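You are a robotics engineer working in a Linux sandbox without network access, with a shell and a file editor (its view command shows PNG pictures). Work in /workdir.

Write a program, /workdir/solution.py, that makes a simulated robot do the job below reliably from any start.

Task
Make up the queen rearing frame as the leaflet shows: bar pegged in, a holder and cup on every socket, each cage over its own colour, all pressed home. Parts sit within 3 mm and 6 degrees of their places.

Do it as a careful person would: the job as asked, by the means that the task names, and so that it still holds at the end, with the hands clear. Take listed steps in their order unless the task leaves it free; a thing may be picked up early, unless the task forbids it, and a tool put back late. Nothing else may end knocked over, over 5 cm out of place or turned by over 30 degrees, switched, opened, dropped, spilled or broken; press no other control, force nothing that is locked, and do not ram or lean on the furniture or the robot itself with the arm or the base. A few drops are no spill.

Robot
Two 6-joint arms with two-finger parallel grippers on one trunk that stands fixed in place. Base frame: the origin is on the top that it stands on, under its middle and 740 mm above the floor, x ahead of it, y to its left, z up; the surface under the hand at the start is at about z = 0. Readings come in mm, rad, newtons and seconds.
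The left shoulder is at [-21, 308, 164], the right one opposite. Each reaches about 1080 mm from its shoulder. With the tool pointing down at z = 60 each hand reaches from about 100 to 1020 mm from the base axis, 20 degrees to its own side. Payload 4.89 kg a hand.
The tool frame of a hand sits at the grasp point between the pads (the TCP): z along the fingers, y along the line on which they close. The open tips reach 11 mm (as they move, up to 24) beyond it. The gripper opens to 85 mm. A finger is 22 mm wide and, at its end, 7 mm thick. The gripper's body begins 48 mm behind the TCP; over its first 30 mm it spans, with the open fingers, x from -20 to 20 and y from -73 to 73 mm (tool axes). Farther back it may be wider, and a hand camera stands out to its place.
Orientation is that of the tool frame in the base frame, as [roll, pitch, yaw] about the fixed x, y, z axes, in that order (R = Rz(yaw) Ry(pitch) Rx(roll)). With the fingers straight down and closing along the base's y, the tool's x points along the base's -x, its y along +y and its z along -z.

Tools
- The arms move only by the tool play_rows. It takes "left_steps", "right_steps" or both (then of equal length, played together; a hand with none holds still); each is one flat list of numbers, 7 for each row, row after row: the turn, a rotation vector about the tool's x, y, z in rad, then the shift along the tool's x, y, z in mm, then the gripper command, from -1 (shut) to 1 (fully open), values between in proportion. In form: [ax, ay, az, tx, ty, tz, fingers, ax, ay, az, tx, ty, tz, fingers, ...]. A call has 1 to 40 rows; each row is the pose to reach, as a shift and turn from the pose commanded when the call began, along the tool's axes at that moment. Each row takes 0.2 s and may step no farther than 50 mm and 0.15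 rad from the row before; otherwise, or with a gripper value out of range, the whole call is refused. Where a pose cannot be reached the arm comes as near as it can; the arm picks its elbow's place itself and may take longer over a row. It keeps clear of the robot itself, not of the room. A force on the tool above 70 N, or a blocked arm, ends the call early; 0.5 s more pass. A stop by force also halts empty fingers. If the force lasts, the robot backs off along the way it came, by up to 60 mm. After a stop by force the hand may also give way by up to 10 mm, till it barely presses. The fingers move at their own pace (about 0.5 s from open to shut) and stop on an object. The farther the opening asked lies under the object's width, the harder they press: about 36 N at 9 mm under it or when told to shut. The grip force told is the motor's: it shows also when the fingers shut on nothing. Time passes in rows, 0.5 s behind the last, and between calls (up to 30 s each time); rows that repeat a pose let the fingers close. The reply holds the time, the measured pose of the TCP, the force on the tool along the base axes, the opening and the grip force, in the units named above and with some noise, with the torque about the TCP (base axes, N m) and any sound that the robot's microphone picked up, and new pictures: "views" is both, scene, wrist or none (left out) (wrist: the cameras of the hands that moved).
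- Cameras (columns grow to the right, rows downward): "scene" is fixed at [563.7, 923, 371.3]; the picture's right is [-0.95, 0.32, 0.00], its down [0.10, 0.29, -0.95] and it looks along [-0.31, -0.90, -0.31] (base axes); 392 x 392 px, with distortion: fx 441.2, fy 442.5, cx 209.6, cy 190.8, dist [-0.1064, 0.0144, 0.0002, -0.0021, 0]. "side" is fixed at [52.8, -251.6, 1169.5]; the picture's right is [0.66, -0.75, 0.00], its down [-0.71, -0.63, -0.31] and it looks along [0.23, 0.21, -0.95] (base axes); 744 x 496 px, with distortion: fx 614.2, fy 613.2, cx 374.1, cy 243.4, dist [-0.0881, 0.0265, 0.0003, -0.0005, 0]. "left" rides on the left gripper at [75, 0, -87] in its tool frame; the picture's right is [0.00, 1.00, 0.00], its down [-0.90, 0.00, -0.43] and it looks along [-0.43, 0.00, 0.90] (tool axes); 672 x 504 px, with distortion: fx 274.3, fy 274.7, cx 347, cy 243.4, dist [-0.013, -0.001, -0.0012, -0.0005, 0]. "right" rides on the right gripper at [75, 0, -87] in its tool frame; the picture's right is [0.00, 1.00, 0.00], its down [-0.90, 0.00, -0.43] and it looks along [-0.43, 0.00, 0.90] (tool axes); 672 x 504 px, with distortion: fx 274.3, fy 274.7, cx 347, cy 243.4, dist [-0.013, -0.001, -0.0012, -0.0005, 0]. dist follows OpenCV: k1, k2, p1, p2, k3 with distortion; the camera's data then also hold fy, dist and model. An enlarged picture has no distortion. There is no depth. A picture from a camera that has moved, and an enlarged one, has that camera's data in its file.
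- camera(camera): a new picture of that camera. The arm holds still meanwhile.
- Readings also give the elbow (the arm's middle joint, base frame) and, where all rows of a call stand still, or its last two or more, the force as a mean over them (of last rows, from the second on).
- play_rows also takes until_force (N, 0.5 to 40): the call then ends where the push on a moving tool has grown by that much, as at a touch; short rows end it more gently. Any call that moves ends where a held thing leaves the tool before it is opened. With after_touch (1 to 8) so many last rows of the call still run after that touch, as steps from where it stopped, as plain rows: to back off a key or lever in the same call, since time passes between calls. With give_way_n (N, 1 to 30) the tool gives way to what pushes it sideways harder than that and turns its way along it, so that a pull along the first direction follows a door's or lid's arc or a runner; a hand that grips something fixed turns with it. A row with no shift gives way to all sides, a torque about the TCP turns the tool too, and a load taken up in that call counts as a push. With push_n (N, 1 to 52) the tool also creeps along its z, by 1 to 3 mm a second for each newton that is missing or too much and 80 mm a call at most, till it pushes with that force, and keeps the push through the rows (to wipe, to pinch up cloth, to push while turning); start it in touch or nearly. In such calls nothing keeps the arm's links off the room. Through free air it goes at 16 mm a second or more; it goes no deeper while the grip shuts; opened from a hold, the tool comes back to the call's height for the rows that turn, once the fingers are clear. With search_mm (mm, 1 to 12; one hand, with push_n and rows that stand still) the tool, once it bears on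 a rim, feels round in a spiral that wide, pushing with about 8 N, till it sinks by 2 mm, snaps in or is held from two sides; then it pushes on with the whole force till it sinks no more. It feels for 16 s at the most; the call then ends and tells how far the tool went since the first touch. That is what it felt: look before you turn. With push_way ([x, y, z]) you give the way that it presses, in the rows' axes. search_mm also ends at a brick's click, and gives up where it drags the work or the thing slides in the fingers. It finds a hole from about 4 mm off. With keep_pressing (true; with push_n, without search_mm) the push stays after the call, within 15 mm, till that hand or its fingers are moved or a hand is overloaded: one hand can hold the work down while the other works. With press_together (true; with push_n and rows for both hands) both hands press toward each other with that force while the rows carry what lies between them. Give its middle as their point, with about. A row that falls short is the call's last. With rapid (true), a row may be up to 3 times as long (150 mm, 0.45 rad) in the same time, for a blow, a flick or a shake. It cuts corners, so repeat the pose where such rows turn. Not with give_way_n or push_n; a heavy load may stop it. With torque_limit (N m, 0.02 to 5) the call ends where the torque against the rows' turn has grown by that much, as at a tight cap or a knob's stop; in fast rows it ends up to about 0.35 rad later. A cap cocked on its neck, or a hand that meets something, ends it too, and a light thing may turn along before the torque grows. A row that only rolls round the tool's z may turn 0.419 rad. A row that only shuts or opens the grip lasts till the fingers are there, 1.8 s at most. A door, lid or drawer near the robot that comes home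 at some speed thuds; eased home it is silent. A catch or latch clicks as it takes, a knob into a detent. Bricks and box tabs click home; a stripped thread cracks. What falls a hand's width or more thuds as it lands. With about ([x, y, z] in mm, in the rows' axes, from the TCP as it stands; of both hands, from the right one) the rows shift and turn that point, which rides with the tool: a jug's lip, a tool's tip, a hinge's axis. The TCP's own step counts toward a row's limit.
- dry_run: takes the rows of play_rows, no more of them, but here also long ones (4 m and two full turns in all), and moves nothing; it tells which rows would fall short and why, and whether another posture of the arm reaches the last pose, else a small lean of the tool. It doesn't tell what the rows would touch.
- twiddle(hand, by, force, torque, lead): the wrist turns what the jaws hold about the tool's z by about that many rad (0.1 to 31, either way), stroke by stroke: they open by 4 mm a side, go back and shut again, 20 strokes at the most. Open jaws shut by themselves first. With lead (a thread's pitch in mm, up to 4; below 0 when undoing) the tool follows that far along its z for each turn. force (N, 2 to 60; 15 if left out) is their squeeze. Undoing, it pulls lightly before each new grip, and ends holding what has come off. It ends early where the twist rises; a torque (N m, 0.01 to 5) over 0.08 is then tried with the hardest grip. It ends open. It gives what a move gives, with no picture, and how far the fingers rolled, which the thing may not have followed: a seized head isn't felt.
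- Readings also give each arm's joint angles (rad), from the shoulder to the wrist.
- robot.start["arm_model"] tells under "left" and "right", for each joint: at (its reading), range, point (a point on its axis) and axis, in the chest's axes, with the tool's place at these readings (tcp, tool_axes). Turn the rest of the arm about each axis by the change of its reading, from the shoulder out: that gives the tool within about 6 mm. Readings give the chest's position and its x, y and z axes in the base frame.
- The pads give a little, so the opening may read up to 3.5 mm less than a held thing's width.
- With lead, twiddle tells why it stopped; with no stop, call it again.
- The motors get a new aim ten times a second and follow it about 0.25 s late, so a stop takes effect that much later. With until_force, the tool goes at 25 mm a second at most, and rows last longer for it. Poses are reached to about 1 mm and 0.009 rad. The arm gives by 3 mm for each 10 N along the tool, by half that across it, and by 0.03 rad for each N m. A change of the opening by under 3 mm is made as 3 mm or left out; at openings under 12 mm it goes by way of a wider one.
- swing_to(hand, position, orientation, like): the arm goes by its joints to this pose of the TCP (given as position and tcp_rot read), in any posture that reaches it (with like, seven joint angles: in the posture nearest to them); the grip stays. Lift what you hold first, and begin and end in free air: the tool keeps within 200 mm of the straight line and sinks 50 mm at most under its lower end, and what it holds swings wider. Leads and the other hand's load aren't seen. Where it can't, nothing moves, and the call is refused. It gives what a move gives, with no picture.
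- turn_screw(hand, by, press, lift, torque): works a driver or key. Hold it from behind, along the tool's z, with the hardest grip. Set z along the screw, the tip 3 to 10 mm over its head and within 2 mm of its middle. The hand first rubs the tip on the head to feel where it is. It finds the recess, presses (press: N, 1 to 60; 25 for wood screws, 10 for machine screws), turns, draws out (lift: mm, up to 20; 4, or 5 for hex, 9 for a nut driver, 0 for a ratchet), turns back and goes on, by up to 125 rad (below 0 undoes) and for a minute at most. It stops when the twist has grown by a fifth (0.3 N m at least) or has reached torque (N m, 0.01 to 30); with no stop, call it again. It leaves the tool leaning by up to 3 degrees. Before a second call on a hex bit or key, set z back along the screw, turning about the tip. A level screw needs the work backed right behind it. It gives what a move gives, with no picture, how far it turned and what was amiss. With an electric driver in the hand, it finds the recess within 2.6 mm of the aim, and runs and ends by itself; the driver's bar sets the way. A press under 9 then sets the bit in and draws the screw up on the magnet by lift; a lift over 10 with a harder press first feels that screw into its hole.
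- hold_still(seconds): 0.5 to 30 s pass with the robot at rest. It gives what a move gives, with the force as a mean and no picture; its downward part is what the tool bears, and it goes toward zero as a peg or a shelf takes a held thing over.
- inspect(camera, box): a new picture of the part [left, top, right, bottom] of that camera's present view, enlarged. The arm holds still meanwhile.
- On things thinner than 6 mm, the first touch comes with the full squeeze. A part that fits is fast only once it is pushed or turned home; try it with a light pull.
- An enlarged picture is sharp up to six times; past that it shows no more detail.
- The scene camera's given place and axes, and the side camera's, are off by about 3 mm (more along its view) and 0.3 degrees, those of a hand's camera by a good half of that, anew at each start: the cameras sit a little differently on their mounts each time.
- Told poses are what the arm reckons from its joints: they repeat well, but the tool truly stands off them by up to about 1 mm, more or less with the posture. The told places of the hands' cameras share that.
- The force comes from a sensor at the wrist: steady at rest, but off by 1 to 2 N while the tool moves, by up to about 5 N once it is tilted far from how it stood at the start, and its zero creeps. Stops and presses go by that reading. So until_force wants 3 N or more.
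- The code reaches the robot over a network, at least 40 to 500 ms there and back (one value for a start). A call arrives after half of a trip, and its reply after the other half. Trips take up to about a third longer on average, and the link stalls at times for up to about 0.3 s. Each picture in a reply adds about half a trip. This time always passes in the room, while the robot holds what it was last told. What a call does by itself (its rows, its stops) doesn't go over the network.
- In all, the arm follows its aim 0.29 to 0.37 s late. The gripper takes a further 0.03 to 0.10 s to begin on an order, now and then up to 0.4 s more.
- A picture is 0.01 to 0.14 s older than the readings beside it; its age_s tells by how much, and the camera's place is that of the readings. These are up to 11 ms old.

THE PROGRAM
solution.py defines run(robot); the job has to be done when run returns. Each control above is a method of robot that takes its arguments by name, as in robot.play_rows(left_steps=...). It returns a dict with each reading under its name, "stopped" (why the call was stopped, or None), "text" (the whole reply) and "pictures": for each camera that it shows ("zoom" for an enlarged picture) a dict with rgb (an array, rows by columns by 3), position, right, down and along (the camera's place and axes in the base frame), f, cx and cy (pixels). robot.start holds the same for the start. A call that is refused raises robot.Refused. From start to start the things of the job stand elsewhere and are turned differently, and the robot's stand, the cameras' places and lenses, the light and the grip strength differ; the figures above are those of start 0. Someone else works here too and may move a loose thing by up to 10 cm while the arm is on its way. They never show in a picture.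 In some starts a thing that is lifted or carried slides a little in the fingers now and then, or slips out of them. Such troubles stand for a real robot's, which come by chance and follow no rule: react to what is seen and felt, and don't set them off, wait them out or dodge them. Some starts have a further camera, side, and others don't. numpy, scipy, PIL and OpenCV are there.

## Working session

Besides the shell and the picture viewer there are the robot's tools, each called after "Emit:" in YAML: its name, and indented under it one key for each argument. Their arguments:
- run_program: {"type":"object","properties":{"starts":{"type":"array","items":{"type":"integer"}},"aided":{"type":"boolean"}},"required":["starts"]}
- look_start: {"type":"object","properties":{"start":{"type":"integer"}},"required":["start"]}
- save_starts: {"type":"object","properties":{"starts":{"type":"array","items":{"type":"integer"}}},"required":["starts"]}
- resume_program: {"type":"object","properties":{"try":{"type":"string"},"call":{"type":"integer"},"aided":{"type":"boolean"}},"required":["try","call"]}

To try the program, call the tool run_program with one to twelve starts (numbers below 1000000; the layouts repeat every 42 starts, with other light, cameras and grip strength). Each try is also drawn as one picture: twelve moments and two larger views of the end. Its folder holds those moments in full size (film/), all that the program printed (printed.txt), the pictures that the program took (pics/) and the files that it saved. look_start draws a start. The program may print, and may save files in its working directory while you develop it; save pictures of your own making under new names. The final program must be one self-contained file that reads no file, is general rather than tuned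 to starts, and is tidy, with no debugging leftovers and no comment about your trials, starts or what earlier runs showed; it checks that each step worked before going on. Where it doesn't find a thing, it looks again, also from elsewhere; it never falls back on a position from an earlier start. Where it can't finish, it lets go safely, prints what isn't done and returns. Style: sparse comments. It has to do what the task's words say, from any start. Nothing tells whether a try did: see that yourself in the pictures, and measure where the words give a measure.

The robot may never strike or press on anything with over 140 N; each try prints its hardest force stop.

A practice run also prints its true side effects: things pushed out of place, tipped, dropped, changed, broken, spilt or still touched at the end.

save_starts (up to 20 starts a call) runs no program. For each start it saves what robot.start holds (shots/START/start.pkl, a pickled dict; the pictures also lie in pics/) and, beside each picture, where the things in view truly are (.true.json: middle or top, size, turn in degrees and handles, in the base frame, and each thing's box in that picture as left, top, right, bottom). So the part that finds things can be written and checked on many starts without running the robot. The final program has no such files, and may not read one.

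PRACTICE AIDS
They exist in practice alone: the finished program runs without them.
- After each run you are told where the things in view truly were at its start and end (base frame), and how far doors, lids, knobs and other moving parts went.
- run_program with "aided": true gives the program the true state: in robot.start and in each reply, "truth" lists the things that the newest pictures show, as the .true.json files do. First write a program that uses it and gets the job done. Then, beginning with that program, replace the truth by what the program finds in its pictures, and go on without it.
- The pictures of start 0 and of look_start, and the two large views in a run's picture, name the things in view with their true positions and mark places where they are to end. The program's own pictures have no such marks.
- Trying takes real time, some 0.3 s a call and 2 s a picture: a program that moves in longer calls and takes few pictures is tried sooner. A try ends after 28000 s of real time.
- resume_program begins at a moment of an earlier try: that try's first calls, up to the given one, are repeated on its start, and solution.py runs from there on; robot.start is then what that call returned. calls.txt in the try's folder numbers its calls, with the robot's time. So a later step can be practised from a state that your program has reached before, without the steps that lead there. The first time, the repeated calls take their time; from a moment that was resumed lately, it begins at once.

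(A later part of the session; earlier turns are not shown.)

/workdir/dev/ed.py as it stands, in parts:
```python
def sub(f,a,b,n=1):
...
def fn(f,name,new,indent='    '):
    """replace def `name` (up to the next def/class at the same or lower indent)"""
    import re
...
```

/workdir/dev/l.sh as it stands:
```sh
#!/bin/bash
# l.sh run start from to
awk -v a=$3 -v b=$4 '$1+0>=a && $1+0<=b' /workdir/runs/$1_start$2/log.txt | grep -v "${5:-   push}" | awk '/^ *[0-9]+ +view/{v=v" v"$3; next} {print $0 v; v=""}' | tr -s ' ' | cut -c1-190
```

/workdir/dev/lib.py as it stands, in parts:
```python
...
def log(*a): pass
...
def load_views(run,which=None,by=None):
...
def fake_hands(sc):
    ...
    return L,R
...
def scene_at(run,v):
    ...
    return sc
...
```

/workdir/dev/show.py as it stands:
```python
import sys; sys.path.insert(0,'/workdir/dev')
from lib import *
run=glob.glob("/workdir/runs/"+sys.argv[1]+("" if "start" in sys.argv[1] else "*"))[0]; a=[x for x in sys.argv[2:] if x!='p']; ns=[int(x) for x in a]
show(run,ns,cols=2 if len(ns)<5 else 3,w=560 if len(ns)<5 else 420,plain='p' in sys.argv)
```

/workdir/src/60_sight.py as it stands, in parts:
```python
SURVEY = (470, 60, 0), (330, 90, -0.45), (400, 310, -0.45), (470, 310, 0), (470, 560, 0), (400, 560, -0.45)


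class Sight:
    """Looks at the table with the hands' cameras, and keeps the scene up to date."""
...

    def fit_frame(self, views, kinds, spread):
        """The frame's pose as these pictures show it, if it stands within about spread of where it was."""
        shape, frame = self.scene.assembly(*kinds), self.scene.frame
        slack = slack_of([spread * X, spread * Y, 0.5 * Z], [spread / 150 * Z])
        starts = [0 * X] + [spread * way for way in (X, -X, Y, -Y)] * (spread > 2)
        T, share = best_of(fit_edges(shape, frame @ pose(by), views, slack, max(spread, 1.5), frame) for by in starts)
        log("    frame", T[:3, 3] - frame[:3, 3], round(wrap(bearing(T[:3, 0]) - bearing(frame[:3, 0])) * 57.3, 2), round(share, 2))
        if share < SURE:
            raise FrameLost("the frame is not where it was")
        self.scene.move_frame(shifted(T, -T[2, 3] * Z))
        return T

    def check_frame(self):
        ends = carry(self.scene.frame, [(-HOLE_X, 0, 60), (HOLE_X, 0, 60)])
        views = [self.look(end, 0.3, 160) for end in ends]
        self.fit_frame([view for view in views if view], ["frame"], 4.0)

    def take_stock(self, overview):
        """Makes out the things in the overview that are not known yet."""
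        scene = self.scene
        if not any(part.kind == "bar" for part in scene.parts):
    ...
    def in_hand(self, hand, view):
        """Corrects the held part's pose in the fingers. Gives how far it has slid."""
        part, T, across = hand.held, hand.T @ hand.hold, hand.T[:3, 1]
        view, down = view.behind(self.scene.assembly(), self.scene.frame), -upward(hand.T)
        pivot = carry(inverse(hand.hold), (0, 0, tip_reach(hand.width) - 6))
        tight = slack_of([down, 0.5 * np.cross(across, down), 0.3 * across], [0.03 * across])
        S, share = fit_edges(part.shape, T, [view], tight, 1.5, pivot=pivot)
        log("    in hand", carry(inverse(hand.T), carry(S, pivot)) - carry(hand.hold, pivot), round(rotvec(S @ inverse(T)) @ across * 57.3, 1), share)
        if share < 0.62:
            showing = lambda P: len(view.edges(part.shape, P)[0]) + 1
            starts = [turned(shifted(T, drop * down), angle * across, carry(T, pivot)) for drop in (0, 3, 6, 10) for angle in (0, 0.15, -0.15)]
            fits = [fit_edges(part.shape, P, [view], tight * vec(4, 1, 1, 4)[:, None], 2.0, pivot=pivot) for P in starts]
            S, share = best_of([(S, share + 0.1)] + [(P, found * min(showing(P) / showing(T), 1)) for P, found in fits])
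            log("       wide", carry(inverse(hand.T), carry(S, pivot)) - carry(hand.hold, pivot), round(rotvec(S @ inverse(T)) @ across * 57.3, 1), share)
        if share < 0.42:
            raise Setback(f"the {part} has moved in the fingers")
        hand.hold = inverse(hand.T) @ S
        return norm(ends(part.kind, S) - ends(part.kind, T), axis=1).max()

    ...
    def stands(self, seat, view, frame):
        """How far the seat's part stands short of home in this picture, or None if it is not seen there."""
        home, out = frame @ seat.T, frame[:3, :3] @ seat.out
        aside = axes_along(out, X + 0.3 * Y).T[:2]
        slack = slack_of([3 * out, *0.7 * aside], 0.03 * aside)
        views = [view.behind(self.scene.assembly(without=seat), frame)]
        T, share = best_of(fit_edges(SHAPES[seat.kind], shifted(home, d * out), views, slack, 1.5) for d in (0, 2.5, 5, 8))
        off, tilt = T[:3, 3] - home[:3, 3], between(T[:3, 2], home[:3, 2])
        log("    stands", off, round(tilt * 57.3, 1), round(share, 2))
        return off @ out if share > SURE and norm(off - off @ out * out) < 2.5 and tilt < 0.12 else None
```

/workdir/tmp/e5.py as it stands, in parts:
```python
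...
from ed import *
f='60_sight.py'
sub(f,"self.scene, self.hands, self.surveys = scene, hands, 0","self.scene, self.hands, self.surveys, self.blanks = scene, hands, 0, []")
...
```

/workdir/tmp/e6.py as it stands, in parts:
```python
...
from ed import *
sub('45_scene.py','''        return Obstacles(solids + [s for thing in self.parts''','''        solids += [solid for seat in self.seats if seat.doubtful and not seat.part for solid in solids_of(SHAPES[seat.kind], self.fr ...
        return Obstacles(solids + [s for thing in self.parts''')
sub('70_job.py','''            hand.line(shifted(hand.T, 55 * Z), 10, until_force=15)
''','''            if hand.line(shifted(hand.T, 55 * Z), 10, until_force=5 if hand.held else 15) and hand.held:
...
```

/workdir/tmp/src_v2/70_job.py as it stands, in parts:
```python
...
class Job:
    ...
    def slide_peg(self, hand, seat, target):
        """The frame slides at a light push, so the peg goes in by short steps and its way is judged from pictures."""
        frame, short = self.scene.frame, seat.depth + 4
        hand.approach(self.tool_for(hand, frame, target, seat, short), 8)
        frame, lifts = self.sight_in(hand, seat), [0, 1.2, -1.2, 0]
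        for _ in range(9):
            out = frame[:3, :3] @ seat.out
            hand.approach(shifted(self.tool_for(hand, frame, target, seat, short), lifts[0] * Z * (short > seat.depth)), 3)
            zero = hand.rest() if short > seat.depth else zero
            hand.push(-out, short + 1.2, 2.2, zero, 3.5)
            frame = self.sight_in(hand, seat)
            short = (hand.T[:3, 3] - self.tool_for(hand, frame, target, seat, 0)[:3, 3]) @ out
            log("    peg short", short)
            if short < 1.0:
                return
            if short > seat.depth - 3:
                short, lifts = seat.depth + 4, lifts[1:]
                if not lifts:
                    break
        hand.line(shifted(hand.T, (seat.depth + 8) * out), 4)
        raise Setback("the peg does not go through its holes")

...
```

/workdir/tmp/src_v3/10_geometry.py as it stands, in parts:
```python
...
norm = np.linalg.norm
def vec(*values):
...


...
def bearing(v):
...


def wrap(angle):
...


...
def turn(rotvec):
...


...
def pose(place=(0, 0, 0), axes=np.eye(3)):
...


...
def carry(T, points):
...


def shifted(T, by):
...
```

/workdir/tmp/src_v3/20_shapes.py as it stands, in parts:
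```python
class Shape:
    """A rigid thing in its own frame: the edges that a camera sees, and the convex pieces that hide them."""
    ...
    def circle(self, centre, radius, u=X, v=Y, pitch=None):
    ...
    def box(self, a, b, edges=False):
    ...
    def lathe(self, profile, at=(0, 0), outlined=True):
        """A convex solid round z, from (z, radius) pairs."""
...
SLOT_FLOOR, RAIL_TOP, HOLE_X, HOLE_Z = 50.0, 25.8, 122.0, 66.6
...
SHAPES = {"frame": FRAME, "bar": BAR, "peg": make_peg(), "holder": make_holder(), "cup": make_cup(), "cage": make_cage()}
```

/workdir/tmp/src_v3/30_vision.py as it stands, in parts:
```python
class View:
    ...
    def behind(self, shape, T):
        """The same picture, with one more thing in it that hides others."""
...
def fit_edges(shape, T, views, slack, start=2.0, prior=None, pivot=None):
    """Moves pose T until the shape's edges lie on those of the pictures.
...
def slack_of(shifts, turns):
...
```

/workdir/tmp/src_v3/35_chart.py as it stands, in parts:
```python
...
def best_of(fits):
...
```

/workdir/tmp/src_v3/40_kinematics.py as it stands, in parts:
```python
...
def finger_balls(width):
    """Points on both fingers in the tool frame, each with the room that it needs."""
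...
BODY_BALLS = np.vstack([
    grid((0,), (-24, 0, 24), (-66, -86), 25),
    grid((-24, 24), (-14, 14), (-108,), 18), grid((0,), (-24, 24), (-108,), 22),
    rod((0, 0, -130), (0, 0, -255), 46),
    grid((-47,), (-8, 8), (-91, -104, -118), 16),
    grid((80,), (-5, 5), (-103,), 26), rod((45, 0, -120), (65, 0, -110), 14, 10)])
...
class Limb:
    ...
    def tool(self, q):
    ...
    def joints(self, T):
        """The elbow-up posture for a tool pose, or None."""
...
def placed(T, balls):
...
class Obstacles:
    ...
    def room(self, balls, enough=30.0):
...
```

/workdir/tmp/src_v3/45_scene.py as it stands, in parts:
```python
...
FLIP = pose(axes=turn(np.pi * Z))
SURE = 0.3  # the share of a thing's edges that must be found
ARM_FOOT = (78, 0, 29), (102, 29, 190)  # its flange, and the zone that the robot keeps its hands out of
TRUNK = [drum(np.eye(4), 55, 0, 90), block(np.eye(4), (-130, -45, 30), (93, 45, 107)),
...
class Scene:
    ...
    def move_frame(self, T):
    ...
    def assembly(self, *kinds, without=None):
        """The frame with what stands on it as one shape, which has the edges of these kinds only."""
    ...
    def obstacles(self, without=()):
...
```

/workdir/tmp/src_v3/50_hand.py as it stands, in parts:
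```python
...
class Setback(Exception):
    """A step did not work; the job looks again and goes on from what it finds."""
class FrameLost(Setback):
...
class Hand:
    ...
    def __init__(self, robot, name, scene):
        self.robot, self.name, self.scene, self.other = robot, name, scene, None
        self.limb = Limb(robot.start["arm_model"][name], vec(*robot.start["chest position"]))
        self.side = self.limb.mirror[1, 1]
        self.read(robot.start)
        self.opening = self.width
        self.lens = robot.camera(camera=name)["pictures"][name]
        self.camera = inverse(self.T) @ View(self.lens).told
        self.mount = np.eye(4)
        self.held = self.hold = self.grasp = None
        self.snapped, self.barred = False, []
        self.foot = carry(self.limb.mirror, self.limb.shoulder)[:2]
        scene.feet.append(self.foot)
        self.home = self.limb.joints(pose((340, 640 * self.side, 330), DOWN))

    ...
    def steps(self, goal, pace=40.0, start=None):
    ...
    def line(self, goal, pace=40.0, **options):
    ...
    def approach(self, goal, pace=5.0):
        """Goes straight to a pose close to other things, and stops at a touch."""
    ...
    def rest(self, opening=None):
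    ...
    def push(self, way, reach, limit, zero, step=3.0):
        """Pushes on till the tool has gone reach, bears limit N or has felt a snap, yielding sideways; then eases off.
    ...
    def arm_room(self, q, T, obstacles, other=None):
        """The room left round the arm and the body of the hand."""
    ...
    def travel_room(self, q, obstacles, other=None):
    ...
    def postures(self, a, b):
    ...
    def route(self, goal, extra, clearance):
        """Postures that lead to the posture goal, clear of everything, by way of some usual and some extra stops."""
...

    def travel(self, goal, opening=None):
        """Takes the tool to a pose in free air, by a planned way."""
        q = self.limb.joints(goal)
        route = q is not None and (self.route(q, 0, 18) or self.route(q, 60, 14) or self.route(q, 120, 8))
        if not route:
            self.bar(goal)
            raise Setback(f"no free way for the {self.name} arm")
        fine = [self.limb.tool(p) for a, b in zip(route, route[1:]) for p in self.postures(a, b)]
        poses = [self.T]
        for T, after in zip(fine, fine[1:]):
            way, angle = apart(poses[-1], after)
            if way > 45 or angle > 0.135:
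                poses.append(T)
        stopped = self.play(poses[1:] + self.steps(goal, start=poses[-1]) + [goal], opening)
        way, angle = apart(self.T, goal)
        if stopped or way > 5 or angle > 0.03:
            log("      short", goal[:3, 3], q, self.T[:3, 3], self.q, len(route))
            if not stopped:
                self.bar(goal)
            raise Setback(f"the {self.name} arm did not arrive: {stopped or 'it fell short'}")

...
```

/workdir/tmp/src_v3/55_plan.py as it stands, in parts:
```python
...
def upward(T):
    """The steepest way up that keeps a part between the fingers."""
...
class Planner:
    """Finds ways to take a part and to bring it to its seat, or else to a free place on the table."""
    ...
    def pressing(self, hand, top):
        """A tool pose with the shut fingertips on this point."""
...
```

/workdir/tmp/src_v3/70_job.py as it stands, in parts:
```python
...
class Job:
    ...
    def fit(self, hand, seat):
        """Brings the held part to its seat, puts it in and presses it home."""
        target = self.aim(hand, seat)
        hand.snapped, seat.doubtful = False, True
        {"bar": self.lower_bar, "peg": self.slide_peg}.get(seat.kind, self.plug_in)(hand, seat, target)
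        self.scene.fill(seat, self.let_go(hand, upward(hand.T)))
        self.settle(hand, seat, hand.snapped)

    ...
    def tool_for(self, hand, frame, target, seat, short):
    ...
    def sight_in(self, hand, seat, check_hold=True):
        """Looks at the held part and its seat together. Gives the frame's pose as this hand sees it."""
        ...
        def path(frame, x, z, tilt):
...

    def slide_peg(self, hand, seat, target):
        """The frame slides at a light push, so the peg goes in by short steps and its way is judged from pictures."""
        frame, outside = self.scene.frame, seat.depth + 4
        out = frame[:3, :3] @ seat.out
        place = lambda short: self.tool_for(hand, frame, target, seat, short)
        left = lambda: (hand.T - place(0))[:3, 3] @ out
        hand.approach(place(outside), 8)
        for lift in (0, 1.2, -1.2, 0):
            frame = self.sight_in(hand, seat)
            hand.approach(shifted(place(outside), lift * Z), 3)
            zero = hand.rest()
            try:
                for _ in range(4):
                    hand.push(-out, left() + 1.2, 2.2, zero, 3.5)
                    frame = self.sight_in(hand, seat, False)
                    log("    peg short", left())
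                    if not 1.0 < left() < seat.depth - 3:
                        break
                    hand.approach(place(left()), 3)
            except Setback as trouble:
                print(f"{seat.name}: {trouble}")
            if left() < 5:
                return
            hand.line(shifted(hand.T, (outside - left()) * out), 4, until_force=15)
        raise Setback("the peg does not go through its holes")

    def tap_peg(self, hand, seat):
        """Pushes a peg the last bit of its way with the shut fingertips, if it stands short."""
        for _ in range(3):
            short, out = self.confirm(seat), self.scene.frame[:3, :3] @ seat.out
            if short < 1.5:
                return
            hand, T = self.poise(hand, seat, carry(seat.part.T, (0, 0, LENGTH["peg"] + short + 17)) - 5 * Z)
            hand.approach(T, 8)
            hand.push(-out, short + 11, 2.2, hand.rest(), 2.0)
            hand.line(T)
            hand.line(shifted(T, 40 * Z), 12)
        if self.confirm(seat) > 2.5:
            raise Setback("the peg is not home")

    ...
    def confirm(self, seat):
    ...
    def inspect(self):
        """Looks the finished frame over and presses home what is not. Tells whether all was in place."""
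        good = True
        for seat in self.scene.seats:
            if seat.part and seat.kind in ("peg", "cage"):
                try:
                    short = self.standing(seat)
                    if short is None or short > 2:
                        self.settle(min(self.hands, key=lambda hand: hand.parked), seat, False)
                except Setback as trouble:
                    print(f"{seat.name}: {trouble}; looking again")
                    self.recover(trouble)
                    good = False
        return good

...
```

```bash
cd /workdir && cat > tmp/t36.py <<'E'
import sys; sys.path.insert(0,'/workdir/dev')
from lib import *
V=[]
for run in sorted(glob.glob('runs/030*'))+sorted(glob.glob('runs/029*')):
    log_=pickle.load(open(run+'/views.pkl','rb'))
    ns=[i for i,m in enumerate(log_) if m['held'] and m['by']=='aim' and m['f']>300 and m['held'][0]=='peg' and log_[i-1]['by']=='follow']
    for v in load_views(run,ns):
        sc=scene_at(run,v); V.append(v.behind(sc.assembly(),sc.frame))
def peg(r,h,tip,L,t):
    s=Shape(1.0); s.box((-h,-h,41),(h,h,L),edges=True); s.lathe([(0,tip),(t,r),(41,r)]); s.circle((0,0,0),tip); return s
def score(*p):
    S=peg(*p); out=[]
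    for v in V:
        T=v.tool@v.meta['held'][1]; across=v.tool[:3,1]; down=-upward(v.tool)
        out.append(fit_edges(S,T,[v],slack_of([down,0.5*np.cross(across,down),0.3*across],[0.03*across]),1.5,pivot=vec(0,0,52))[1])
    return np.mean(out)
base=[3,7,1.5,59,5]; print(len(V),score(*base))
for i,ds in enumerate([(-0.2,-0.1,0.1),(-0.2,-0.1,0.1),(-0.3,0.3,0.6),(-0.5,0.5),(-1,1)]):
    for d in ds:
        p=list(base); p[i]+=d; print(p,round(score(*p),3))
E
python3 tmp/t36.py; python3 tmp/t34.py 'runs/030*' 2>&1 | tail -20 | cut -c1-200
```

```text
27 0.6270998262216811
[2.8, 7, 1.5, 59, 5] 0.483
[2.9, 7, 1.5, 59, 5] 0.578
[3.1, 7, 1.5, 59, 5] 0.585
[3, 6.8, 1.5, 59, 5] 0.608
[3, 6.9, 1.5, 59, 5] 0.607
[3, 7.1, 1.5, 59, 5] 0.647
[3, 7, 1.2, 59, 5] 0.609
[3, 7, 1.8, 59, 5] 0.628
[3, 7, 2.1, 59, 5] 0.607
[3, 7, 1.5, 58.5, 5] 0.636
[3, 7, 1.5, 59.5, 5] 0.62
[3, 7, 1.5, 59, 4] 0.613
[3, 7, 1.5, 59, 6] 0.613
frame bar press 8 [0.93 0.96 0.97]
frame cage aim 43 [0.68 0.74 0.82]
frame cage look 70 [0.62 0.7  0.93] 0.21@40:v283
frame cage press 41 [0.7  0.74 0.81]
frame cage sight_in 46 [0.64 0.74 0.85]
frame cup aim 41 [0.69 0.73 0.78]
frame cup press 40 [0.66 0.73 0.77]
frame cup sight_in 41 [0.62 0.69 0.74]
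frame holder aim 43 [0.66 0.72 0.76]
frame holder press 40 [0.66 0.72 0.74] 0.54@12:v218
frame holder sight_in 40 [0.62 0.68 0.73]
frame peg aim 20 [0.7  0.76 0.79]
frame peg look 55 [0.6  0.93 0.96] 0.09@12:v125 0.13@3:v134 0.22@8:v107 0.33@3:v106 0.54@40:v328
frame peg sight_in 67 [0.36 0.7  0.82] 0.25@12:v120 0.26@12:v116 0.28@3:v133 0.29@12:v110 0.31@8:v106 0.35@12:v114 0.35@12:v118
stands bar press 8 [0.49 0.76 0.82] 0.48@12:v77 0.5@20:v83
stands cage look 67 [0.25 0.71 0.79] 0.1@40:v201 0.1@40:v203 0.15@40:v204 0.15@6:v296 0.16@40:v202 0.19@6:v297 0.25@8:v264
stands cage press 41 [0.67 0.75 0.79] 0.18@40:v200
stands cup press 40 [0.8  0.83 0.86]
stands holder press 40 [0.74 0.76 0.8 ]
stands peg look 45 [0.33 0.64 0.79] 0.17@12:v156 0.21@12:v157 0.26@8:v273 0.28@8:v274 0.31@8:v138 0.35@3:v167 0.36@3:v168
```

```bash
cd /workdir && dev/l.sh 030 40 2100 2700 | head -70; python3 dev/show.py 030_start40 281 282 283 328
```

```text
2101 follow [ 0. -0. 0.2] 0.20 0.85 v275
2106 follow [ 0.1 -0.1 -0.1] 0.20 0.83 v276
2114 grip [-0.1 0. 0. ] 23.70 [ 0.6 -1.2 2.9]
2124 in hand [ 0.3 -0.2 0.5] 0.70 0.75 v277
2124 frame [ 0.4 -0. -0.4] 0.13 0.73 v278
2132 in hand [-0.2 0.1 0. ] 0.60 0.76 v279
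2132 frame [-0.3 -0. 0.3] 0.11 0.76
2150 plug [ 0.1 -0.1 0.6] 8.00
2156 frame [-0.2 -0.2 -0.1] -0.12 0.72 v280
2156 stands [ 0.2 -0.3 2.3] 0.10 0.81
2171 PRESS cage -0.00 17.40 snap
2184 frame [ 0.1 0.5 -0. ] 0.04 0.94 v281
2184 stands [-0. -2.5 -0.6] 0.70 0.64
2186 frame [-0.2 0.1 0. ] 0.01 0.93 v282
2186 stands [-0. -2.5 -0.6] 0.70 0.65
2191 stopped: stopped in row 6 (left hand): the force on the tool changed by as much [169.2 49. 95.9] [-0.8 -1.8 1.6]
2191 short [169.6 48.9 85.4] [169.2 49. 95.9] [ 0.9 -0.1 2.4 2.3 1.6 0.7] [-0.8 -1.8 1.6]
2197 frame [-0.6 -1.6 -0. ] 0.25 0.21 v283
2235 survey: frame [294.7 74.5 0. ] 0.72
2249 frame [ 0.7 1. -0.1] 0.14 0.79 v308 v309
2249 mat [379.3 433.5 0. ] -0.17 0.63
2249 mat [ 360.9 -205.7 0. ] 0.21 0.58
2263 patch orange [157. 51.] 92 [('cup', 0.22, 0.04), ('peg', 0.26, 0.0)] v310 v311
2280 patch white [ 185. -454.] 80 [('holder', 0.0, 0.0), ('cage', 0.0, 0.0)] v312 v313
2291 frame [-0.6 -0.4 0.1] -0.06 0.64 v314
2291 stands [0. 0.4 0.1] 0.10 0.78
2294 frame [-0.1 0.2 0. ] 0.45 0.62 v315
2294 stands [0. 0. 1.6] 1.10 0.76
2306 frame [-0.1 0.2 -0.2] -0.12 0.69 v316
2306 stands [ 0.1 0.1 -0.4] 0.30 0.69
2309 frame [-0.1 0.5 -0.4] -0.07 0.63 v317
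2309 stands [-0. -0.4 0.4] 0.10 0.75
2312 frame [ 0.4 -0.1 -0.7] -0.18 0.58 v318
2312 stands [-0.4 -0.8 1. ] 0.10 0.65
2312 SEAT the peg at the white end 2 MB 266 cpu 250
2317 frame [ 0. -0.8 0. ] -0.21 0.93 v319
2317 stands [-0.4 -5. -0.6] 0.80 0.67
2319 frame [ 0.1 -0.2 -0. ] -0.02 0.93 v320
2319 stands [-0.4 -5. -0.6] 0.80 0.64
2345 frame [0.1 0.8 0. ] -0.27 0.93 v321
2345 stands [ 0.6 -0.3 -1. ] 1.00 0.68
2347 frame [-0.2 0. 0. ] -0.00 0.93 v322
2347 stands [ 0.6 -0.3 -1.2] 1.20 0.69
2351 frame [ 0. -0.3 -0. ] 0.16 0.94 v323
2351 stands [-0.5 -0.4 0.1] 1.00 0.53
2355 frame [-0.1 -0.1 0.1] -0.02 0.59 v324
2355 stands [-0.1 0.7 -0.2] 0.10 0.74
2358 frame [ 0. 0.8 -0.3] 0.47 0.62 v325
2358 stands [0. 0.2 1.4] 1.20 0.75
2361 frame [-0.3 0.1 -0.1] -0.13 0.69 v326
2361 stands [ 0.1 0.1 -0.3] 0.30 0.68
2364 frame [ 0.2 0.4 -0.5] -0.12 0.64 v327
2364 stands [-0. -0.4 0.4] 0.10 0.75
2367 frame [ 0.1 -0.1 -0.5] -0.18 0.54 v328
2367 stands [-0.2 -0.8 0.9] 0.10 0.64
2373 cpu 260.73 MB 266
```

View /workdir/tmp/a.png

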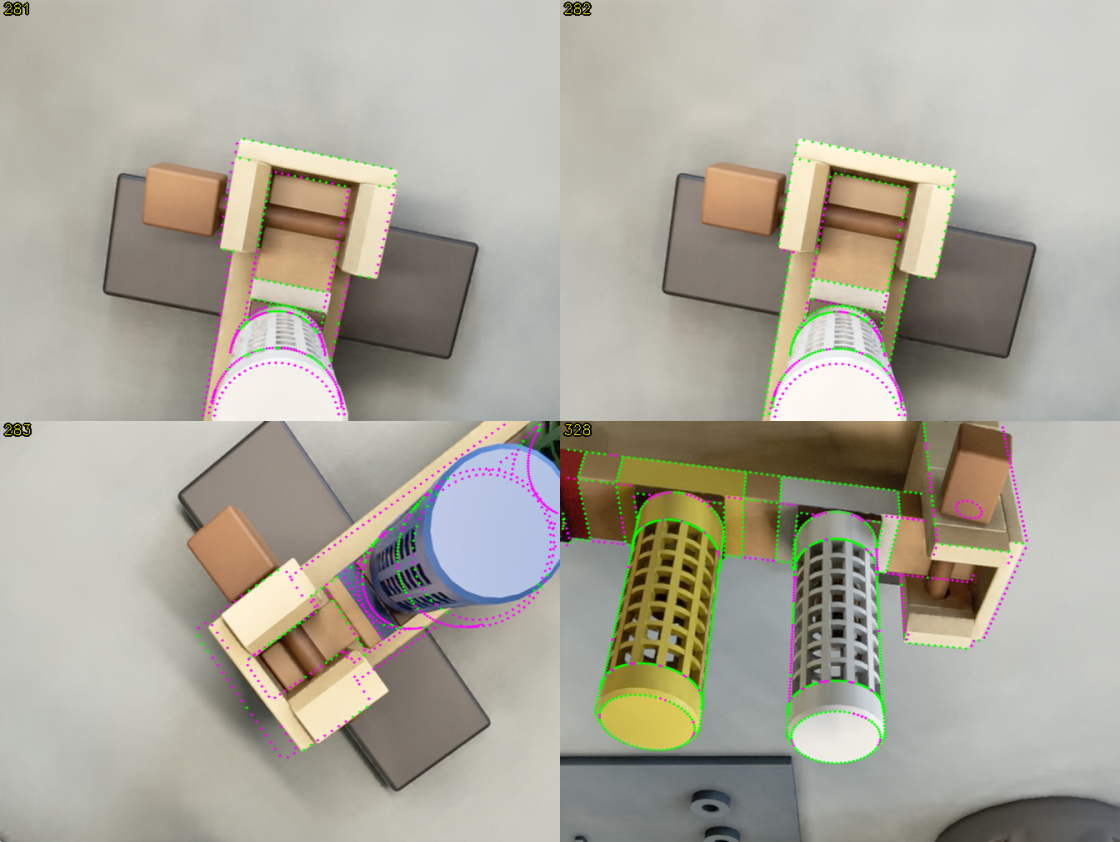

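```bash
cd /workdir && sed -n 1,75p src/40_kinematics.py | grep -n -i -A14 "def finger_balls\|^BODY_BALLS\|^FINGER_ZONE\|def tip_reach" | head -70; grep -n -B1 -A16 "def finger_balls" src/*.py | head -50; awk '$0 ~ /21[89][0-9]/' runs/030_start40/calls.txt | head -20 | cut -c1-200
```

```text
7:def tip_reach(width):
8-    return 24.0 - 57.15 + np.sqrt(57.15 ** 2 - (width / 2 - 5.3) ** 2)
9-
10-
11-def grid(xs, ys, zs, radius):
12-    return np.array([(*p, radius) for p in itertools.product(xs, ys, zs)], float)
13-
14-
15-def rod(a, b, radius, pitch=25.0):
16-    n = int(norm(np.subtract(b, a)) / pitch) + 2
17-    return np.column_stack([np.linspace(a, b, n), np.full(n, radius)])
18-
19-
20-@functools.lru_cache(200)
21:def finger_balls(width):
22-    """Points on both fingers in the tool frame, each with the room that it needs."""
23-    y, tip = width / 2, tip_reach(width)
24-    across = np.linspace(-11, 11, 7)
25-    finger = np.vstack([
26-        grid(across, (y, y + 3.5, y + 7), (tip,), 0),
27-        grid(across[::2], (y, y + 7), tip - vec(3.5, 7, 11, 15, 20, 26, 32, 38), 0),
28-        grid((-7.5, 0, 7.5), (y + 13,), tip - vec(7, 13, 20, 28, 36), 0.5),
29-        grid((-9, 9), (y + 8, y + 17, y + 26), (tip - 48,), 9),
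30-        *[rod((x, y + 26, tip - 50), (x, 57 + y / 7, -74 - y / 4), 10, 12) for x in (-8, 8)]])
31-    return np.vstack([finger, finger * (1, -1, 1, 1)])
32-
33-
34:BODY_BALLS = np.vstack([
35-    grid((0,), (-24, 0, 24), (-66, -86), 25),
36-    grid((-24, 24), (-14, 14), (-108,), 18), grid((0,), (-24, 24), (-108,), 22),
37-    rod((0, 0, -130), (0, 0, -255), 46),
38-    grid((-47,), (-8, 8), (-91, -104, -118), 16),
39-    grid((80,), (-5, 5), (-103,), 26), rod((45, 0, -120), (65, 0, -110), 14, 10)])
40:FINGER_ZONE = np.vstack([grid((0,), (-35, 35), (-45,), 30), grid((0,), (-15, 15), (0,), 25)])
41-
42-
43-def hand_shape(width):
44-    """What of a hand can hide things from its own camera."""
45-    s, y, tip = Shape(1.0), width / 2, tip_reach(width)
46-    s.box((-19, -44, -100), (19, 44, -45))
47-    for side in (1, -1):
48-        s.box((-11.5, side * (y - 0.2), tip - 39), (11.5, side * (y + 8), tip + 0.5))
49-        s.box((-9, side * y, tip - 39), (9, side * (y + 14), tip - 6))
50-        s.box((-17, side * (y + 1), tip - 56), (17, side * (y + 34), tip - 38))
51-        s.box((-20.5, side * min(y + 1, 4), -95), (20.5, side * 76, tip - 52))
52-    return s
53-
54-
src/40_kinematics.py-20-@functools.lru_cache(200)
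src/40_kinematics.py:21:def finger_balls(width):
src/40_kinematics.py-22-    """Points on both fingers in the tool frame, each with the room that it needs."""
src/40_kinematics.py-23-    y, tip = width / 2, tip_reach(width)
src/40_kinematics.py-24-    across = np.linspace(-11, 11, 7)
src/40_kinematics.py-25-    finger = np.vstack([
src/40_kinematics.py-26-        grid(across, (y, y + 3.5, y + 7), (tip,), 0),
src/40_kinematics.py-27-        grid(across[::2], (y, y + 7), tip - vec(3.5, 7, 11, 15, 20, 26, 32, 38), 0),
src/40_kinematics.py-28-        grid((-7.5, 0, 7.5), (y + 13,), tip - vec(7, 13, 20, 28, 36), 0.5),
src/40_kinematics.py-29-        grid((-9, 9), (y + 8, y + 17, y + 26), (tip - 48,), 9),
src/40_kinematics.py-30-        *[rod((x, y + 26, tip - 50), (x, 57 + y / 7, -74 - y / 4), 10, 12) for x in (-8, 8)]])
src/40_kinematics.py-31-    return np.vstack([finger, finger * (1, -1, 1, 1)])
src/40_kinematics.py-32-
src/40_kinematics.py-33-
src/40_kinematics.py-34-BODY_BALLS = np.vstack([
src/40_kinematics.py-35-    grid((0,), (-24, 0, 24), (-66, -86), 25),
src/40_kinematics.py-36-    grid((-24, 24), (-14, 14), (-108,), 18), grid((0,), (-24, 24), (-108,), 22),
src/40_kinematics.py-37-    rod((0, 0, -130), (0, 0, -255), 46),
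1213 2184.0 s play_rows
1214 2184.2 s inspect
1215 2186.2 s play_rows
1216 2186.4 s inspect
1217 2189.0 s play_rows
1218 2191.3 s play_rows
1219 2194.5 s play_rows
1220 2197.8 s play_rows
1221 2198.0 s inspect
```

```bash
cd /workdir && cat > tmp/t37.py <<'E'
import sys; sys.path.insert(0,'/workdir/dev')
from lib import *
run='runs/030_start40'
v=load_views(run,[282])[0]; m=v.meta; sc=scene_at(run,v); sc.parts=[p for p in sc.parts if p.seat]; L,R=fake_hands(sc)
H=L if m['hand']=='left' else R; H.q=m['q'][m['hand']]; H.T=v.tool; H.opening=H.width=m['w']
print(m['hand'],m['w'],H.T,sc.frame, H.q)
seat=sc.seats[1]
P=carry(seat.part.T,(0,0,59+2.5+17))-5*Z
T=Planner(sc,seat.part).pressing(H,P); print(T, H.limb.joints(T))
ob=sc.obstacles()
for dz in (40,30,20,15,10,5,0):
    S=shifted(T,dz*Z); print(dz,ob.room(placed(S,finger_balls(0))),ob.room(placed(S,BODY_BALLS)),H.arm_room(H.limb.joints(S),S,ob))
r=H.route(H.limb.joints(shifted(T,40*Z)),0,18); print(len(r))
for a,b in zip(r,r[1:]):
    for q in H.postures(a,b)[::2]: print(H.limb.tool(q)[:3,3],round(H.travel_room(q,ob),1),round(ob.room(placed(H.limb.tool(q),finger_balls(0))),1))
E
python3 tmp/t37.py; ls runs/030_start40/film
```

```text
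left 85.1 [[ -0.98   0.    -0.2  234.3 ]
 [  0.     1.    -0.    97.1 ]
 [  0.2   -0.    -0.98 150.  ]
 [  0.     0.     0.     1.  ]] [[  0.98   0.19   0.   300.2 ]
 [ -0.19   0.98   0.    80.53]
 [  0.     0.     1.     0.  ]
 [  0.     0.     0.     1.  ]] [ 0.62 -0.19  2.23  1.88  1.46  0.61]
[[ -0.97   0.26   0.   169.79]
 [  0.26   0.97   0.    48.7 ]
 [  0.     0.    -1.    85.35]
 [  0.     0.     0.     1.  ]] [ 0.93 -0.07  2.37  2.3   1.57  0.67]
40 22.45775502723785 30.0 15.0
30 18.524359236024154 30.0 15.0
20 13.768857776050332 26.09592432203405 15.0
15 11.162799506283177 22.457943033768288 15.0
10 7.311587055378638 19.087631277601666 15.0
5 5.501740774455284 16.050969615139742 15.0
0 5.501740774455284 13.427138600427845 13.427138600427845
3
[234.02  96.82 149.77] 23.0 -3.8
[223.61  87.54 153.71] 23.0 -2.7
[212.67  78.44 157.96] 18.9 1.0
[201.15  69.57 162.54] 18.5 11.5
[189.06  60.97 167.43] 23.0 24.2
[176.37  52.7  172.63] 23.0 30.0
[169.79  48.7  175.35] 23.0 30.0
[170.37  47.93 158.39] 19.8 30.0
[170.37  47.93 141.71] 10.3 30.0
[169.79  48.7  125.35] 9.4 22.5
00_0s.png
01_60s.png
02_122s.png
03_216s.png
04_343s.png
05_522s.png
06_845s.png
07_1046s.png
08_1290s.png
09_1597s.png
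10_1980s.png
11_2374s.png
```

```bash
cd /workdir && python3 - <<'E'
import sys; sys.path.insert(0,'dev')
from ed import *
sub('50_hand.py','''    def travel(self, goal, opening=None):
        """Takes the tool to a pose in free air, by a planned way."""
        q = self.limb.joints(goal)
''','''    def set_fingers(self, opening):
        """Opens or shuts the empty fingers, higher up if they have no room for that here."""
        sweep = np.vstack([finger_balls(round(width)) for width in np.linspace(self.opening, opening, 6)])
        for _ in range(3):
            if self.scene.obstacles().room(placed(self.T, sweep)) < 9:
                log("      rise")
                self.line(shifted(self.T, 20 * upward(self.T)), 10)
        self.rest(opening)

    def travel(self, goal, opening=None):
        """Takes the tool to a pose in free air, by a planned way."""
        if opening is not None and opening != self.opening:
            self.set_fingers(opening)
        q = self.limb.joints(goal)
''')
sub('50_hand.py','''self.steps(goal, start=poses[-1]) + [goal], opening)''','''self.steps(goal, start=poses[-1]) + [goal])''')
sub('50_hand.py','''        self.opening = self.width
''','''        self.opening = round(self.width)
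''')
fn('60_sight.py','fit_frame','''
    def fit_frame(self, views, kinds, spread):
        """The frame's pose as these pictures show it. It is first sought within about spread of where it was."""
        shape, frame = self.scene.assembly(*kinds), self.scene.frame
        slack = lambda size: slack_of([size * X, size * Y, 0.5 * Z], [size / 150 * Z])
        starts = [0 * X] + [spread * way for way in (X, -X, Y, -Y)] * (spread > 2)
        T, share = best_of(fit_edges(shape, frame @ pose(by), views, slack(spread), max(spread, 1.5), frame) for by in starts)
        for size in (2.5, 5, 8, 12):
            if share < 0.6:
                pushes = (0, 1, 1), (0, 1, 0), (0, 0, 1), (1, 0, 0), (0.7, 0.7, 0.7), (-0.7, 0.7, 0.7)
                starts = [frame @ pose((x, (a + b) / 2, 0), turn((a - b) / 2 / HOLE_X * Z)) for x, a, b in size * np.vstack([pushes, np.negative(pushes)])]
                found = best_of(fit_edges(shape, start, views, slack(3), 2.0) for start in starts)
                log("      frame wide", size, round(share, 2), found[0][:3, 3] - frame[:3, 3], found[1])
                T, share = found if found[1] > share + 0.05 else (T, share)
        log("    frame", T[:3, 3] - frame[:3, 3], round(wrap(bearing(T[:3, 0]) - bearing(frame[:3, 0])) * 57.3, 2), round(share, 2))
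        if share < CERTAIN:
            raise FrameLost("the frame is not where it was")
        self.scene.move_frame(shifted(T, -T[2, 3] * Z))
        return T
''')
sub('45_scene.py','''SURE = 0.3  # the share of a thing's edges that must be found
''','''SURE, CERTAIN = 0.3, 0.43  # the share of a thing's edges that must be found, when it is sought and when it is checked
''')
sub('60_sight.py','''        T, share = best_of(fit_edges(SHAPES[seat.kind], shifted(home, d * out), views, slack, 1.5) for d in (0, 2.5, 5, 8))
''','''        shorts = np.arange(0, 33 if seat.kind == "peg" else 9, 2.7)
        T, share = best_of(fit_edges(SHAPES[seat.kind], shifted(home, short * out), views, slack, 1.5) for short in shorts)
''')
sub('60_sight.py','''if share > SURE and norm(off - off @ out * out) < 2.5 and tilt < 0.12 else None''','''if share > CERTAIN and norm(off - off @ out * out) < 2.5 and tilt < 0.12 else None''')
sub('60_sight.py','''        if share < 0.42:
''','''        if share < CERTAIN:
''')
fn('70_job.py','slide_peg','''
    def slide_peg(self, hand, seat, target):
        """The frame slides at a light push, so the peg goes in by short steps and its way is judged from pictures."""
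        frame, outside = self.scene.frame, seat.depth + 4
        out = frame[:3, :3] @ seat.out
        place = lambda short: self.tool_for(hand, frame, target, seat, short)
        left = lambda: (hand.T - place(0))[:3, 3] @ out
        hand.approach(place(outside), 8)
        for lift in (0, -1.5, 1.5, -3, 3):
            frame = self.sight_in(hand, seat)
            hand.approach(shifted(place(outside), lift * Z), 3)
            zero = hand.rest()
            try:
                for _ in range(4):
                    hand.push(-out, left() + 1.2, 2.2, zero, 3.5)
                    frame = self.sight_in(hand, seat, False)
                    log("    peg short", left(), lift)
                    if not 1.0 < left() < seat.depth - 8:
                        break
                    hand.approach(shifted(place(left()), (hand.T - place(0))[2, 3] * Z), 3)
            except Setback as trouble:
                print(f"{seat.name}: {trouble}")
            if left() < 5:
                return
            hand.line(shifted(hand.T, (outside - left()) * out), 4, until_force=15)
        raise Setback("the peg does not go through its holes")
''')
sub('70_job.py','''            if short < 1.5:
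                return
''','''            if short < 1.0:
                return
''')
sub('70_job.py','''        if self.confirm(seat) > 2.5:''','''        if self.confirm(seat) > 2:''')
sub('70_job.py','''                    if short is None or short > 2:''','''                    if short is None or short > (1.2 if seat.kind == "peg" else 2):''')
E
cat > tmp/t38.py <<'E'
import sys; sys.path.insert(0,'/workdir/dev')
from lib import *
import lib,time
lib.log=print
for run,groups in (('030_start3',[[88,89],[98,99],[100,101],[104,105],[106],[122,123],[130,131],[132,133],[134]]),('030_start12',[[110],[116],[120],[125],[218]]),('030_start40',[[283],[328]]),('030_start8',[[106],[107]])):
    for g in groups:
        vs=load_views('runs/'+run,g); m=vs[0].meta; sc=scene_at('runs/'+run,vs[0])
        if m['held']: vs=[v.behind(SHAPES[m['held'][0]],v.tool@m['held'][1]) for v in vs]
        print(run,g); t=time.time()
        try: Sight(sc,[]).fit_frame(vs,['frame','bar'] if m['held'] else ['frame'],1.0 if m['held'] else 2.1)
        except Setback as e: print(e)
        print('   t',round(time.time()-t,1))
for run,ns,k in (('030_start3',[167,168],2),('030_start8',[138,273,274],2),('030_start8',[138,273,274],1),('030_start12',[156,157],2)):
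    for v in load_views('runs/'+run,ns):
        sc=scene_at('runs/'+run,v); S=Sight(sc,[]); print(run,v.number,k)
        print(S.stands(sc.seats[k],v,S.fit_frame([v],['frame'],2.1)))
E
python3 tmp/t38.py 2>&1 | tr -s ' ' | cut -c1-150
```

```text
030_start3 [88, 89]
 frame wide 2.5 0.52 [-0.97 -2.01 -0.03] 0.7987392450181254
 frame [-0.97 -2.01 -0.03] -1.57 0.8
 t 2.3
030_start3 [98, 99]
 frame wide 2.5 0.5 [-0.99 -1.87 -0.02] 0.7844129345937128
 frame [-0.99 -1.87 -0.02] -1.36 0.78
 t 2.2
030_start3 [100, 101]
 frame wide 2.5 0.43 [-1.72 -2.69 -0.21] 0.7427999267411625
 frame [-1.72 -2.69 -0.21] -1.59 0.74
 t 2.3
030_start3 [104, 105]
 frame wide 2.5 0.37 [-0.64 -2.47 -0.19] 0.5628034085423719
 frame wide 5 0.56 [-1.07 -2.64 -0.16] 0.7885100841409803
 frame [-1.07 -2.64 -0.16] -2.24 0.79
 t 4.6
030_start3 [106]
 frame wide 2.5 0.33 [-1.09 -1.51 -0.02] 0.3277809856575091
 frame wide 5 0.33 [-1.98 -3.64 -0.04] 0.3295296592880191
 frame wide 8 0.33 [-1.79 -2.55 0.11] 0.952716660562061
 frame [-1.79 -2.55 0.11] -2.33 0.95
 t 1.6
030_start3 [122, 123]
 frame wide 2.5 0.43 [-1.9 -2.02 -0.16] 0.7600395507714931
 frame [-1.9 -2.02 -0.16] 1.46 0.76
 t 2.4
030_start3 [130, 131]
 frame wide 2.5 0.37 [-0.69 -1.79 0.05] 0.42803140556623404
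 frame wide 5 0.43 [-1.52 -3.39 0.04] 0.7112721556505187
 frame [-1.52 -3.39 0.04] 2.36 0.71
 t 4.5
030_start3 [132, 133]
 frame wide 2.5 0.28 [-0.78 -2.53 0.07] 0.34783870330246286
 frame wide 5 0.35 [-4.25 -1.66 -0.13] 0.35914943912891784
 frame wide 8 0.35 [-1.5 -3.37 0.03] 0.3148269345417472
 frame wide 12 0.35 [-2.18 -5.96 0.1 ] 0.8285152359058756
 frame [-2.18 -5.96 0.1 ] 4.09 0.83
 t 8.7
030_start3 [134]
 frame wide 2.5 0.13 [ 1.27 0.98 -0.02] 0.13789370492856884
 frame wide 5 0.13 [-0.47 -2.61 0.01] 0.17993127593209957
 frame wide 8 0.13 [2.32 3.5 0.01] 0.15733700278262863
 frame wide 12 0.13 [-2.99 -7.55 0.01] 0.4372831509361698
 frame [-2.99 -7.55 0.01] 2.64 0.44
 t 2.1
030_start12 [110]
 frame wide 2.5 0.37 [-2.94 -0.98 0.01] 0.43035215250439945
 frame wide 5 0.43 [-0.62 -2.84 0.04] 0.45885996496569914
 frame wide 8 0.43 [-0.23 -4.57 0.05] 0.456104398045556
 frame wide 12 0.43 [ 0.14 -6.84 -0.01] 0.8000985448212702
 frame [ 0.14 -6.84 -0.01] 4.52 0.8
 t 4.6
030_start12 [116]
 frame wide 2.5 0.29 [ 1.91 -2.69 0.04] 0.38917676598136847
 frame wide 5 0.39 [-3.02 -3.36 -0.06] 0.4530773046646533
 frame wide 8 0.45 [-0.56 -3.8 0.03] 0.4453170759131984
 frame wide 12 0.45 [ 0.32 -7.29 0. ] 0.736058631332285
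 frame [ 0.32 -7.29 0. ] 4.6 0.74
 t 4.5
030_start12 [120]
 frame wide 2.5 0.28 [-0.14 -2.75 -0.01] 0.39930079652816575
 frame wide 5 0.4 [-0.18 -2.98 0.04] 0.4501682978842302
 frame wide 8 0.45 [-0.58 -3.4 0.08] 0.4591327091980629
 frame wide 12 0.45 [ 0.47 -7.06 0. ] 0.7820952571621207
 frame [ 0.47 -7.06 0. ] 4.87 0.78
 t 4.6
030_start12 [125]
 frame wide 2.5 0.09 [-0.01 -1.42 -0. ] 0.10521613461062251
 frame wide 5 0.09 [ 3.56 -3.9 -0. ] 0.10694455458383735
 frame wide 8 0.09 [ 5.69 -6.09 -0. ] 0.12113473926248387
 frame wide 12 0.09 [ -1.29 -12.43 0.03] 0.1699551081400635
 frame [ -1.29 -12.43 0.03] 0.1 0.17
the frame is not where it was
 t 2.0
030_start12 [218]
 frame [0.53 0.99 0.21] -0.12 0.81
 t 0.3
030_start40 [283]
 frame wide 2.5 0.21 [-0.77 -5.83 -0.01] 0.5950001097736701
 frame wide 5 0.6 [-0.78 -5.86 -0. ] 0.6000030626745787
 frame wide 8 0.6 [-0.79 -5.89 0. ] 0.6023695646063839
 frame wide 12 0.6 [-0.79 -5.94 0.01] 0.6045145472157905
 frame [-0.77 -5.83 -0.01] 2.89 0.6
 t 5.6
030_start40 [328]
 frame wide 2.5 0.55 [ 0.63 -0.28 -0.15] 0.540427304142255
 frame wide 5 0.55 [ 0.85 0.99 -0.16] 0.5362578443959679
 frame wide 8 0.55 [ 1.16 2.29 -0.07] 0.5343200664713964
 frame wide 12 0.55 [1.27 2.92 0.03] 0.5126595907135776
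 frame [ 0.68 0.09 -0.19] 0.03 0.55
 t 5.7
030_start8 [106]
 frame wide 2.5 0.32 [-0.86 2.86 0.19] 0.43911120749926635
 frame wide 5 0.44 [3.21 4.12 0.09] 0.48721567409963756
 frame wide 8 0.44 [ 0.5 4.98 -0.07] 0.7819745270430649
 frame [ 0.5 4.98 -0.07] 2.58 0.78
 t 3.4
030_start8 [107]
 frame wide 2.5 0.22 [-0.4 0.98 -0. ] 0.2160186280226873
 frame wide 5 0.22 [-0.88 4.3 0.03] 0.25825564549673735
 frame wide 8 0.22 [-1.18 5.22 -0.11] 0.6488658913822865
 frame [-1.18 5.22 -0.11] 2.32 0.65
 t 1.6
030_start3 167 2
 frame [-0.14 0.55 0.07] 0.05 0.93
 stands [ 4.91 15.45 -0.39] 3.2 0.58
16.16951238461101
030_start3 168 2
 frame [0.12 0.13 0.17] 0.02 0.94
 stands [ 4.85 15.42 -0.27] 3.4 0.64
16.117837968027903
030_start8 138 2
 frame [0.21 0.36 0.25] 0.15 0.96
 stands [ 1.03 -0.34 -0.02] 0.9 0.31
None
030_start8 273 2
 frame [ 0.76 -0.3 0.23] 0.01 0.93
 stands [ 2.84 -14.32 0.39] 0.5 0.36
None
030_start8 274 2
 frame [-0.07 -0.09 -0. ] 0.17 0.69
 stands [ 3.11 -18.49 0.06] 0.5 0.53
18.70341576764245
030_start8 138 1
 frame [0.21 0.36 0.25] 0.15 0.96
 stands [0. 0. 0.] 0.0 0.0
None
030_start8 273 1
 frame [ 0.76 -0.3 0.23] 0.01 0.93
 stands [0. 0. 0.] 0.0 0.0
None
030_start8 274 1
 frame [-0.07 -0.09 -0. ] 0.17 0.69
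 stands [ 0. -0. 0.] 0.0 0.0
None
030_start12 156 2
 frame [-0. -0.13 0.12] -0.12 0.95
 stands [ 0.01 27.1 0.12] 0.2 0.21
None
030_start12 157 2
 frame [ 0.16 -0.49 0. ] -0.17 0.73
 stands [ 0. 13.31 -0.17] 1.1 0.21
None
```

```bash
cd /workdir && python3 - <<'E'
import sys; sys.path.insert(0,'dev')
from ed import *
sub('60_sight.py','''        for size in (2.5, 5, 8, 12):
            if share < 0.6:
                pushes = (0, 1, 1), (0, 1, 0), (0, 0, 1), (1, 0, 0), (0.7, 0.7, 0.7), (-0.7, 0.7, 0.7)
                starts = [frame @ pose((x, (a + b) / 2, 0), turn((a - b) / 2 / HOLE_X * Z)) for x, a, b in size * np.vstack([pushes, np.negative(pushes)])]
''','''        for size in (2.5, 5, 8, 12, 4):
            if share < 0.6:
                starts = [T @ pose((x, (a + b) / 2, 0), turn((a - b) / 2 / HOLE_X * Z)) for x, a, b in size * np.vstack([SHOVES, -SHOVES])]
''')
sub('60_sight.py','''        if share < CERTAIN:
            raise FrameLost''','''        if share < 0.5:
            raise FrameLost''')
sub('60_sight.py','''(400, 560, -0.45)
''','''(400, 560, -0.45)
# How the frame may have been pushed: along its length, and across at either end.
SHOVES = vec((0, 1, 1), (0, 1, 0), (0, 0, 1), (1, 0, 0), (0.7, 0.7, 0.7), (-0.7, 0.7, 0.7))
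''')
sub('70_job.py','''        out = frame[:3, :3] @ seat.out
        place = lambda short: self.tool_for(hand, frame, target, seat, short)
        left = lambda: (hand.T - place(0))[:3, 3] @ out
''','''        out = lambda: frame[:3, :3] @ seat.out
        place = lambda short: self.tool_for(hand, frame, target, seat, short)
        left = lambda: (hand.T - place(0))[:3, 3] @ out()
''')
sub('70_job.py','''hand.push(-out, left() + 1.2, 2.2, zero, 3.5)''','''hand.push(-out(), left() + 1.2, 2.2, zero, 3.5)''')
sub('70_job.py','''(outside - left()) * out), 4''','''(outside - left()) * out()), 4''')
E
python3 tmp/t38.py 2>&1 | tr -s ' ' | grep -v "wide\| t " | cut -c1-100 | head -38 | paste - - ; python3 dev/show.py 030_start8 138 273 274 264
```

```text
030_start3 [88, 89]	 frame [-0.85 -2. 0.01] -1.53 0.8
030_start3 [98, 99]	 frame [-0.99 -1.88 -0. ] -1.38 0.79
030_start3 [100, 101]	 frame [-0.43 -3.04 0.2 ] -1.72 0.77
030_start3 [104, 105]	 frame [-0.31 -2.43 -0.02] -1.66 0.64
030_start3 [106]	 frame [-1.8 -2.56 0.11] -2.33 0.95
030_start3 [122, 123]	 frame [-2.15 -2.08 -0.1 ] 1.67 0.77
030_start3 [130, 131]	 frame [-1.45 -3.07 0.04] 2.1 0.63
030_start3 [132, 133]	 frame [-2.19 -5.97 0.15] 4.07 0.83
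030_start3 [134]	 frame [ 1.91 -7.72 0.3 ] 4.09 0.67
030_start12 [110]	 frame [-1.72 -6.83 0.01] 4.44 0.83
030_start12 [116]	 frame [ 0.4 -7.36 0.03] 4.71 0.76
030_start12 [120]	 frame [ 0.4 -7.03 -0.02] 4.72 0.77
030_start12 [125]	 frame [ -1.68 -10.96 0.04] 2.3 0.26
the frame is not where it was	030_start12 [218]
 frame [0.53 0.99 0.21] -0.12 0.81	030_start40 [283]
 frame [-4.84 -4.99 -0.09] 2.69 0.83	030_start40 [328]
 frame [ 0.68 0.09 -0.19] 0.03 0.55	030_start8 [106]
 frame [0.47 5.05 0.05] 2.47 0.78	030_start8 [107]
 frame [-1.11 4.95 -0.29] 2.66 0.87	030_start3 167 2
```

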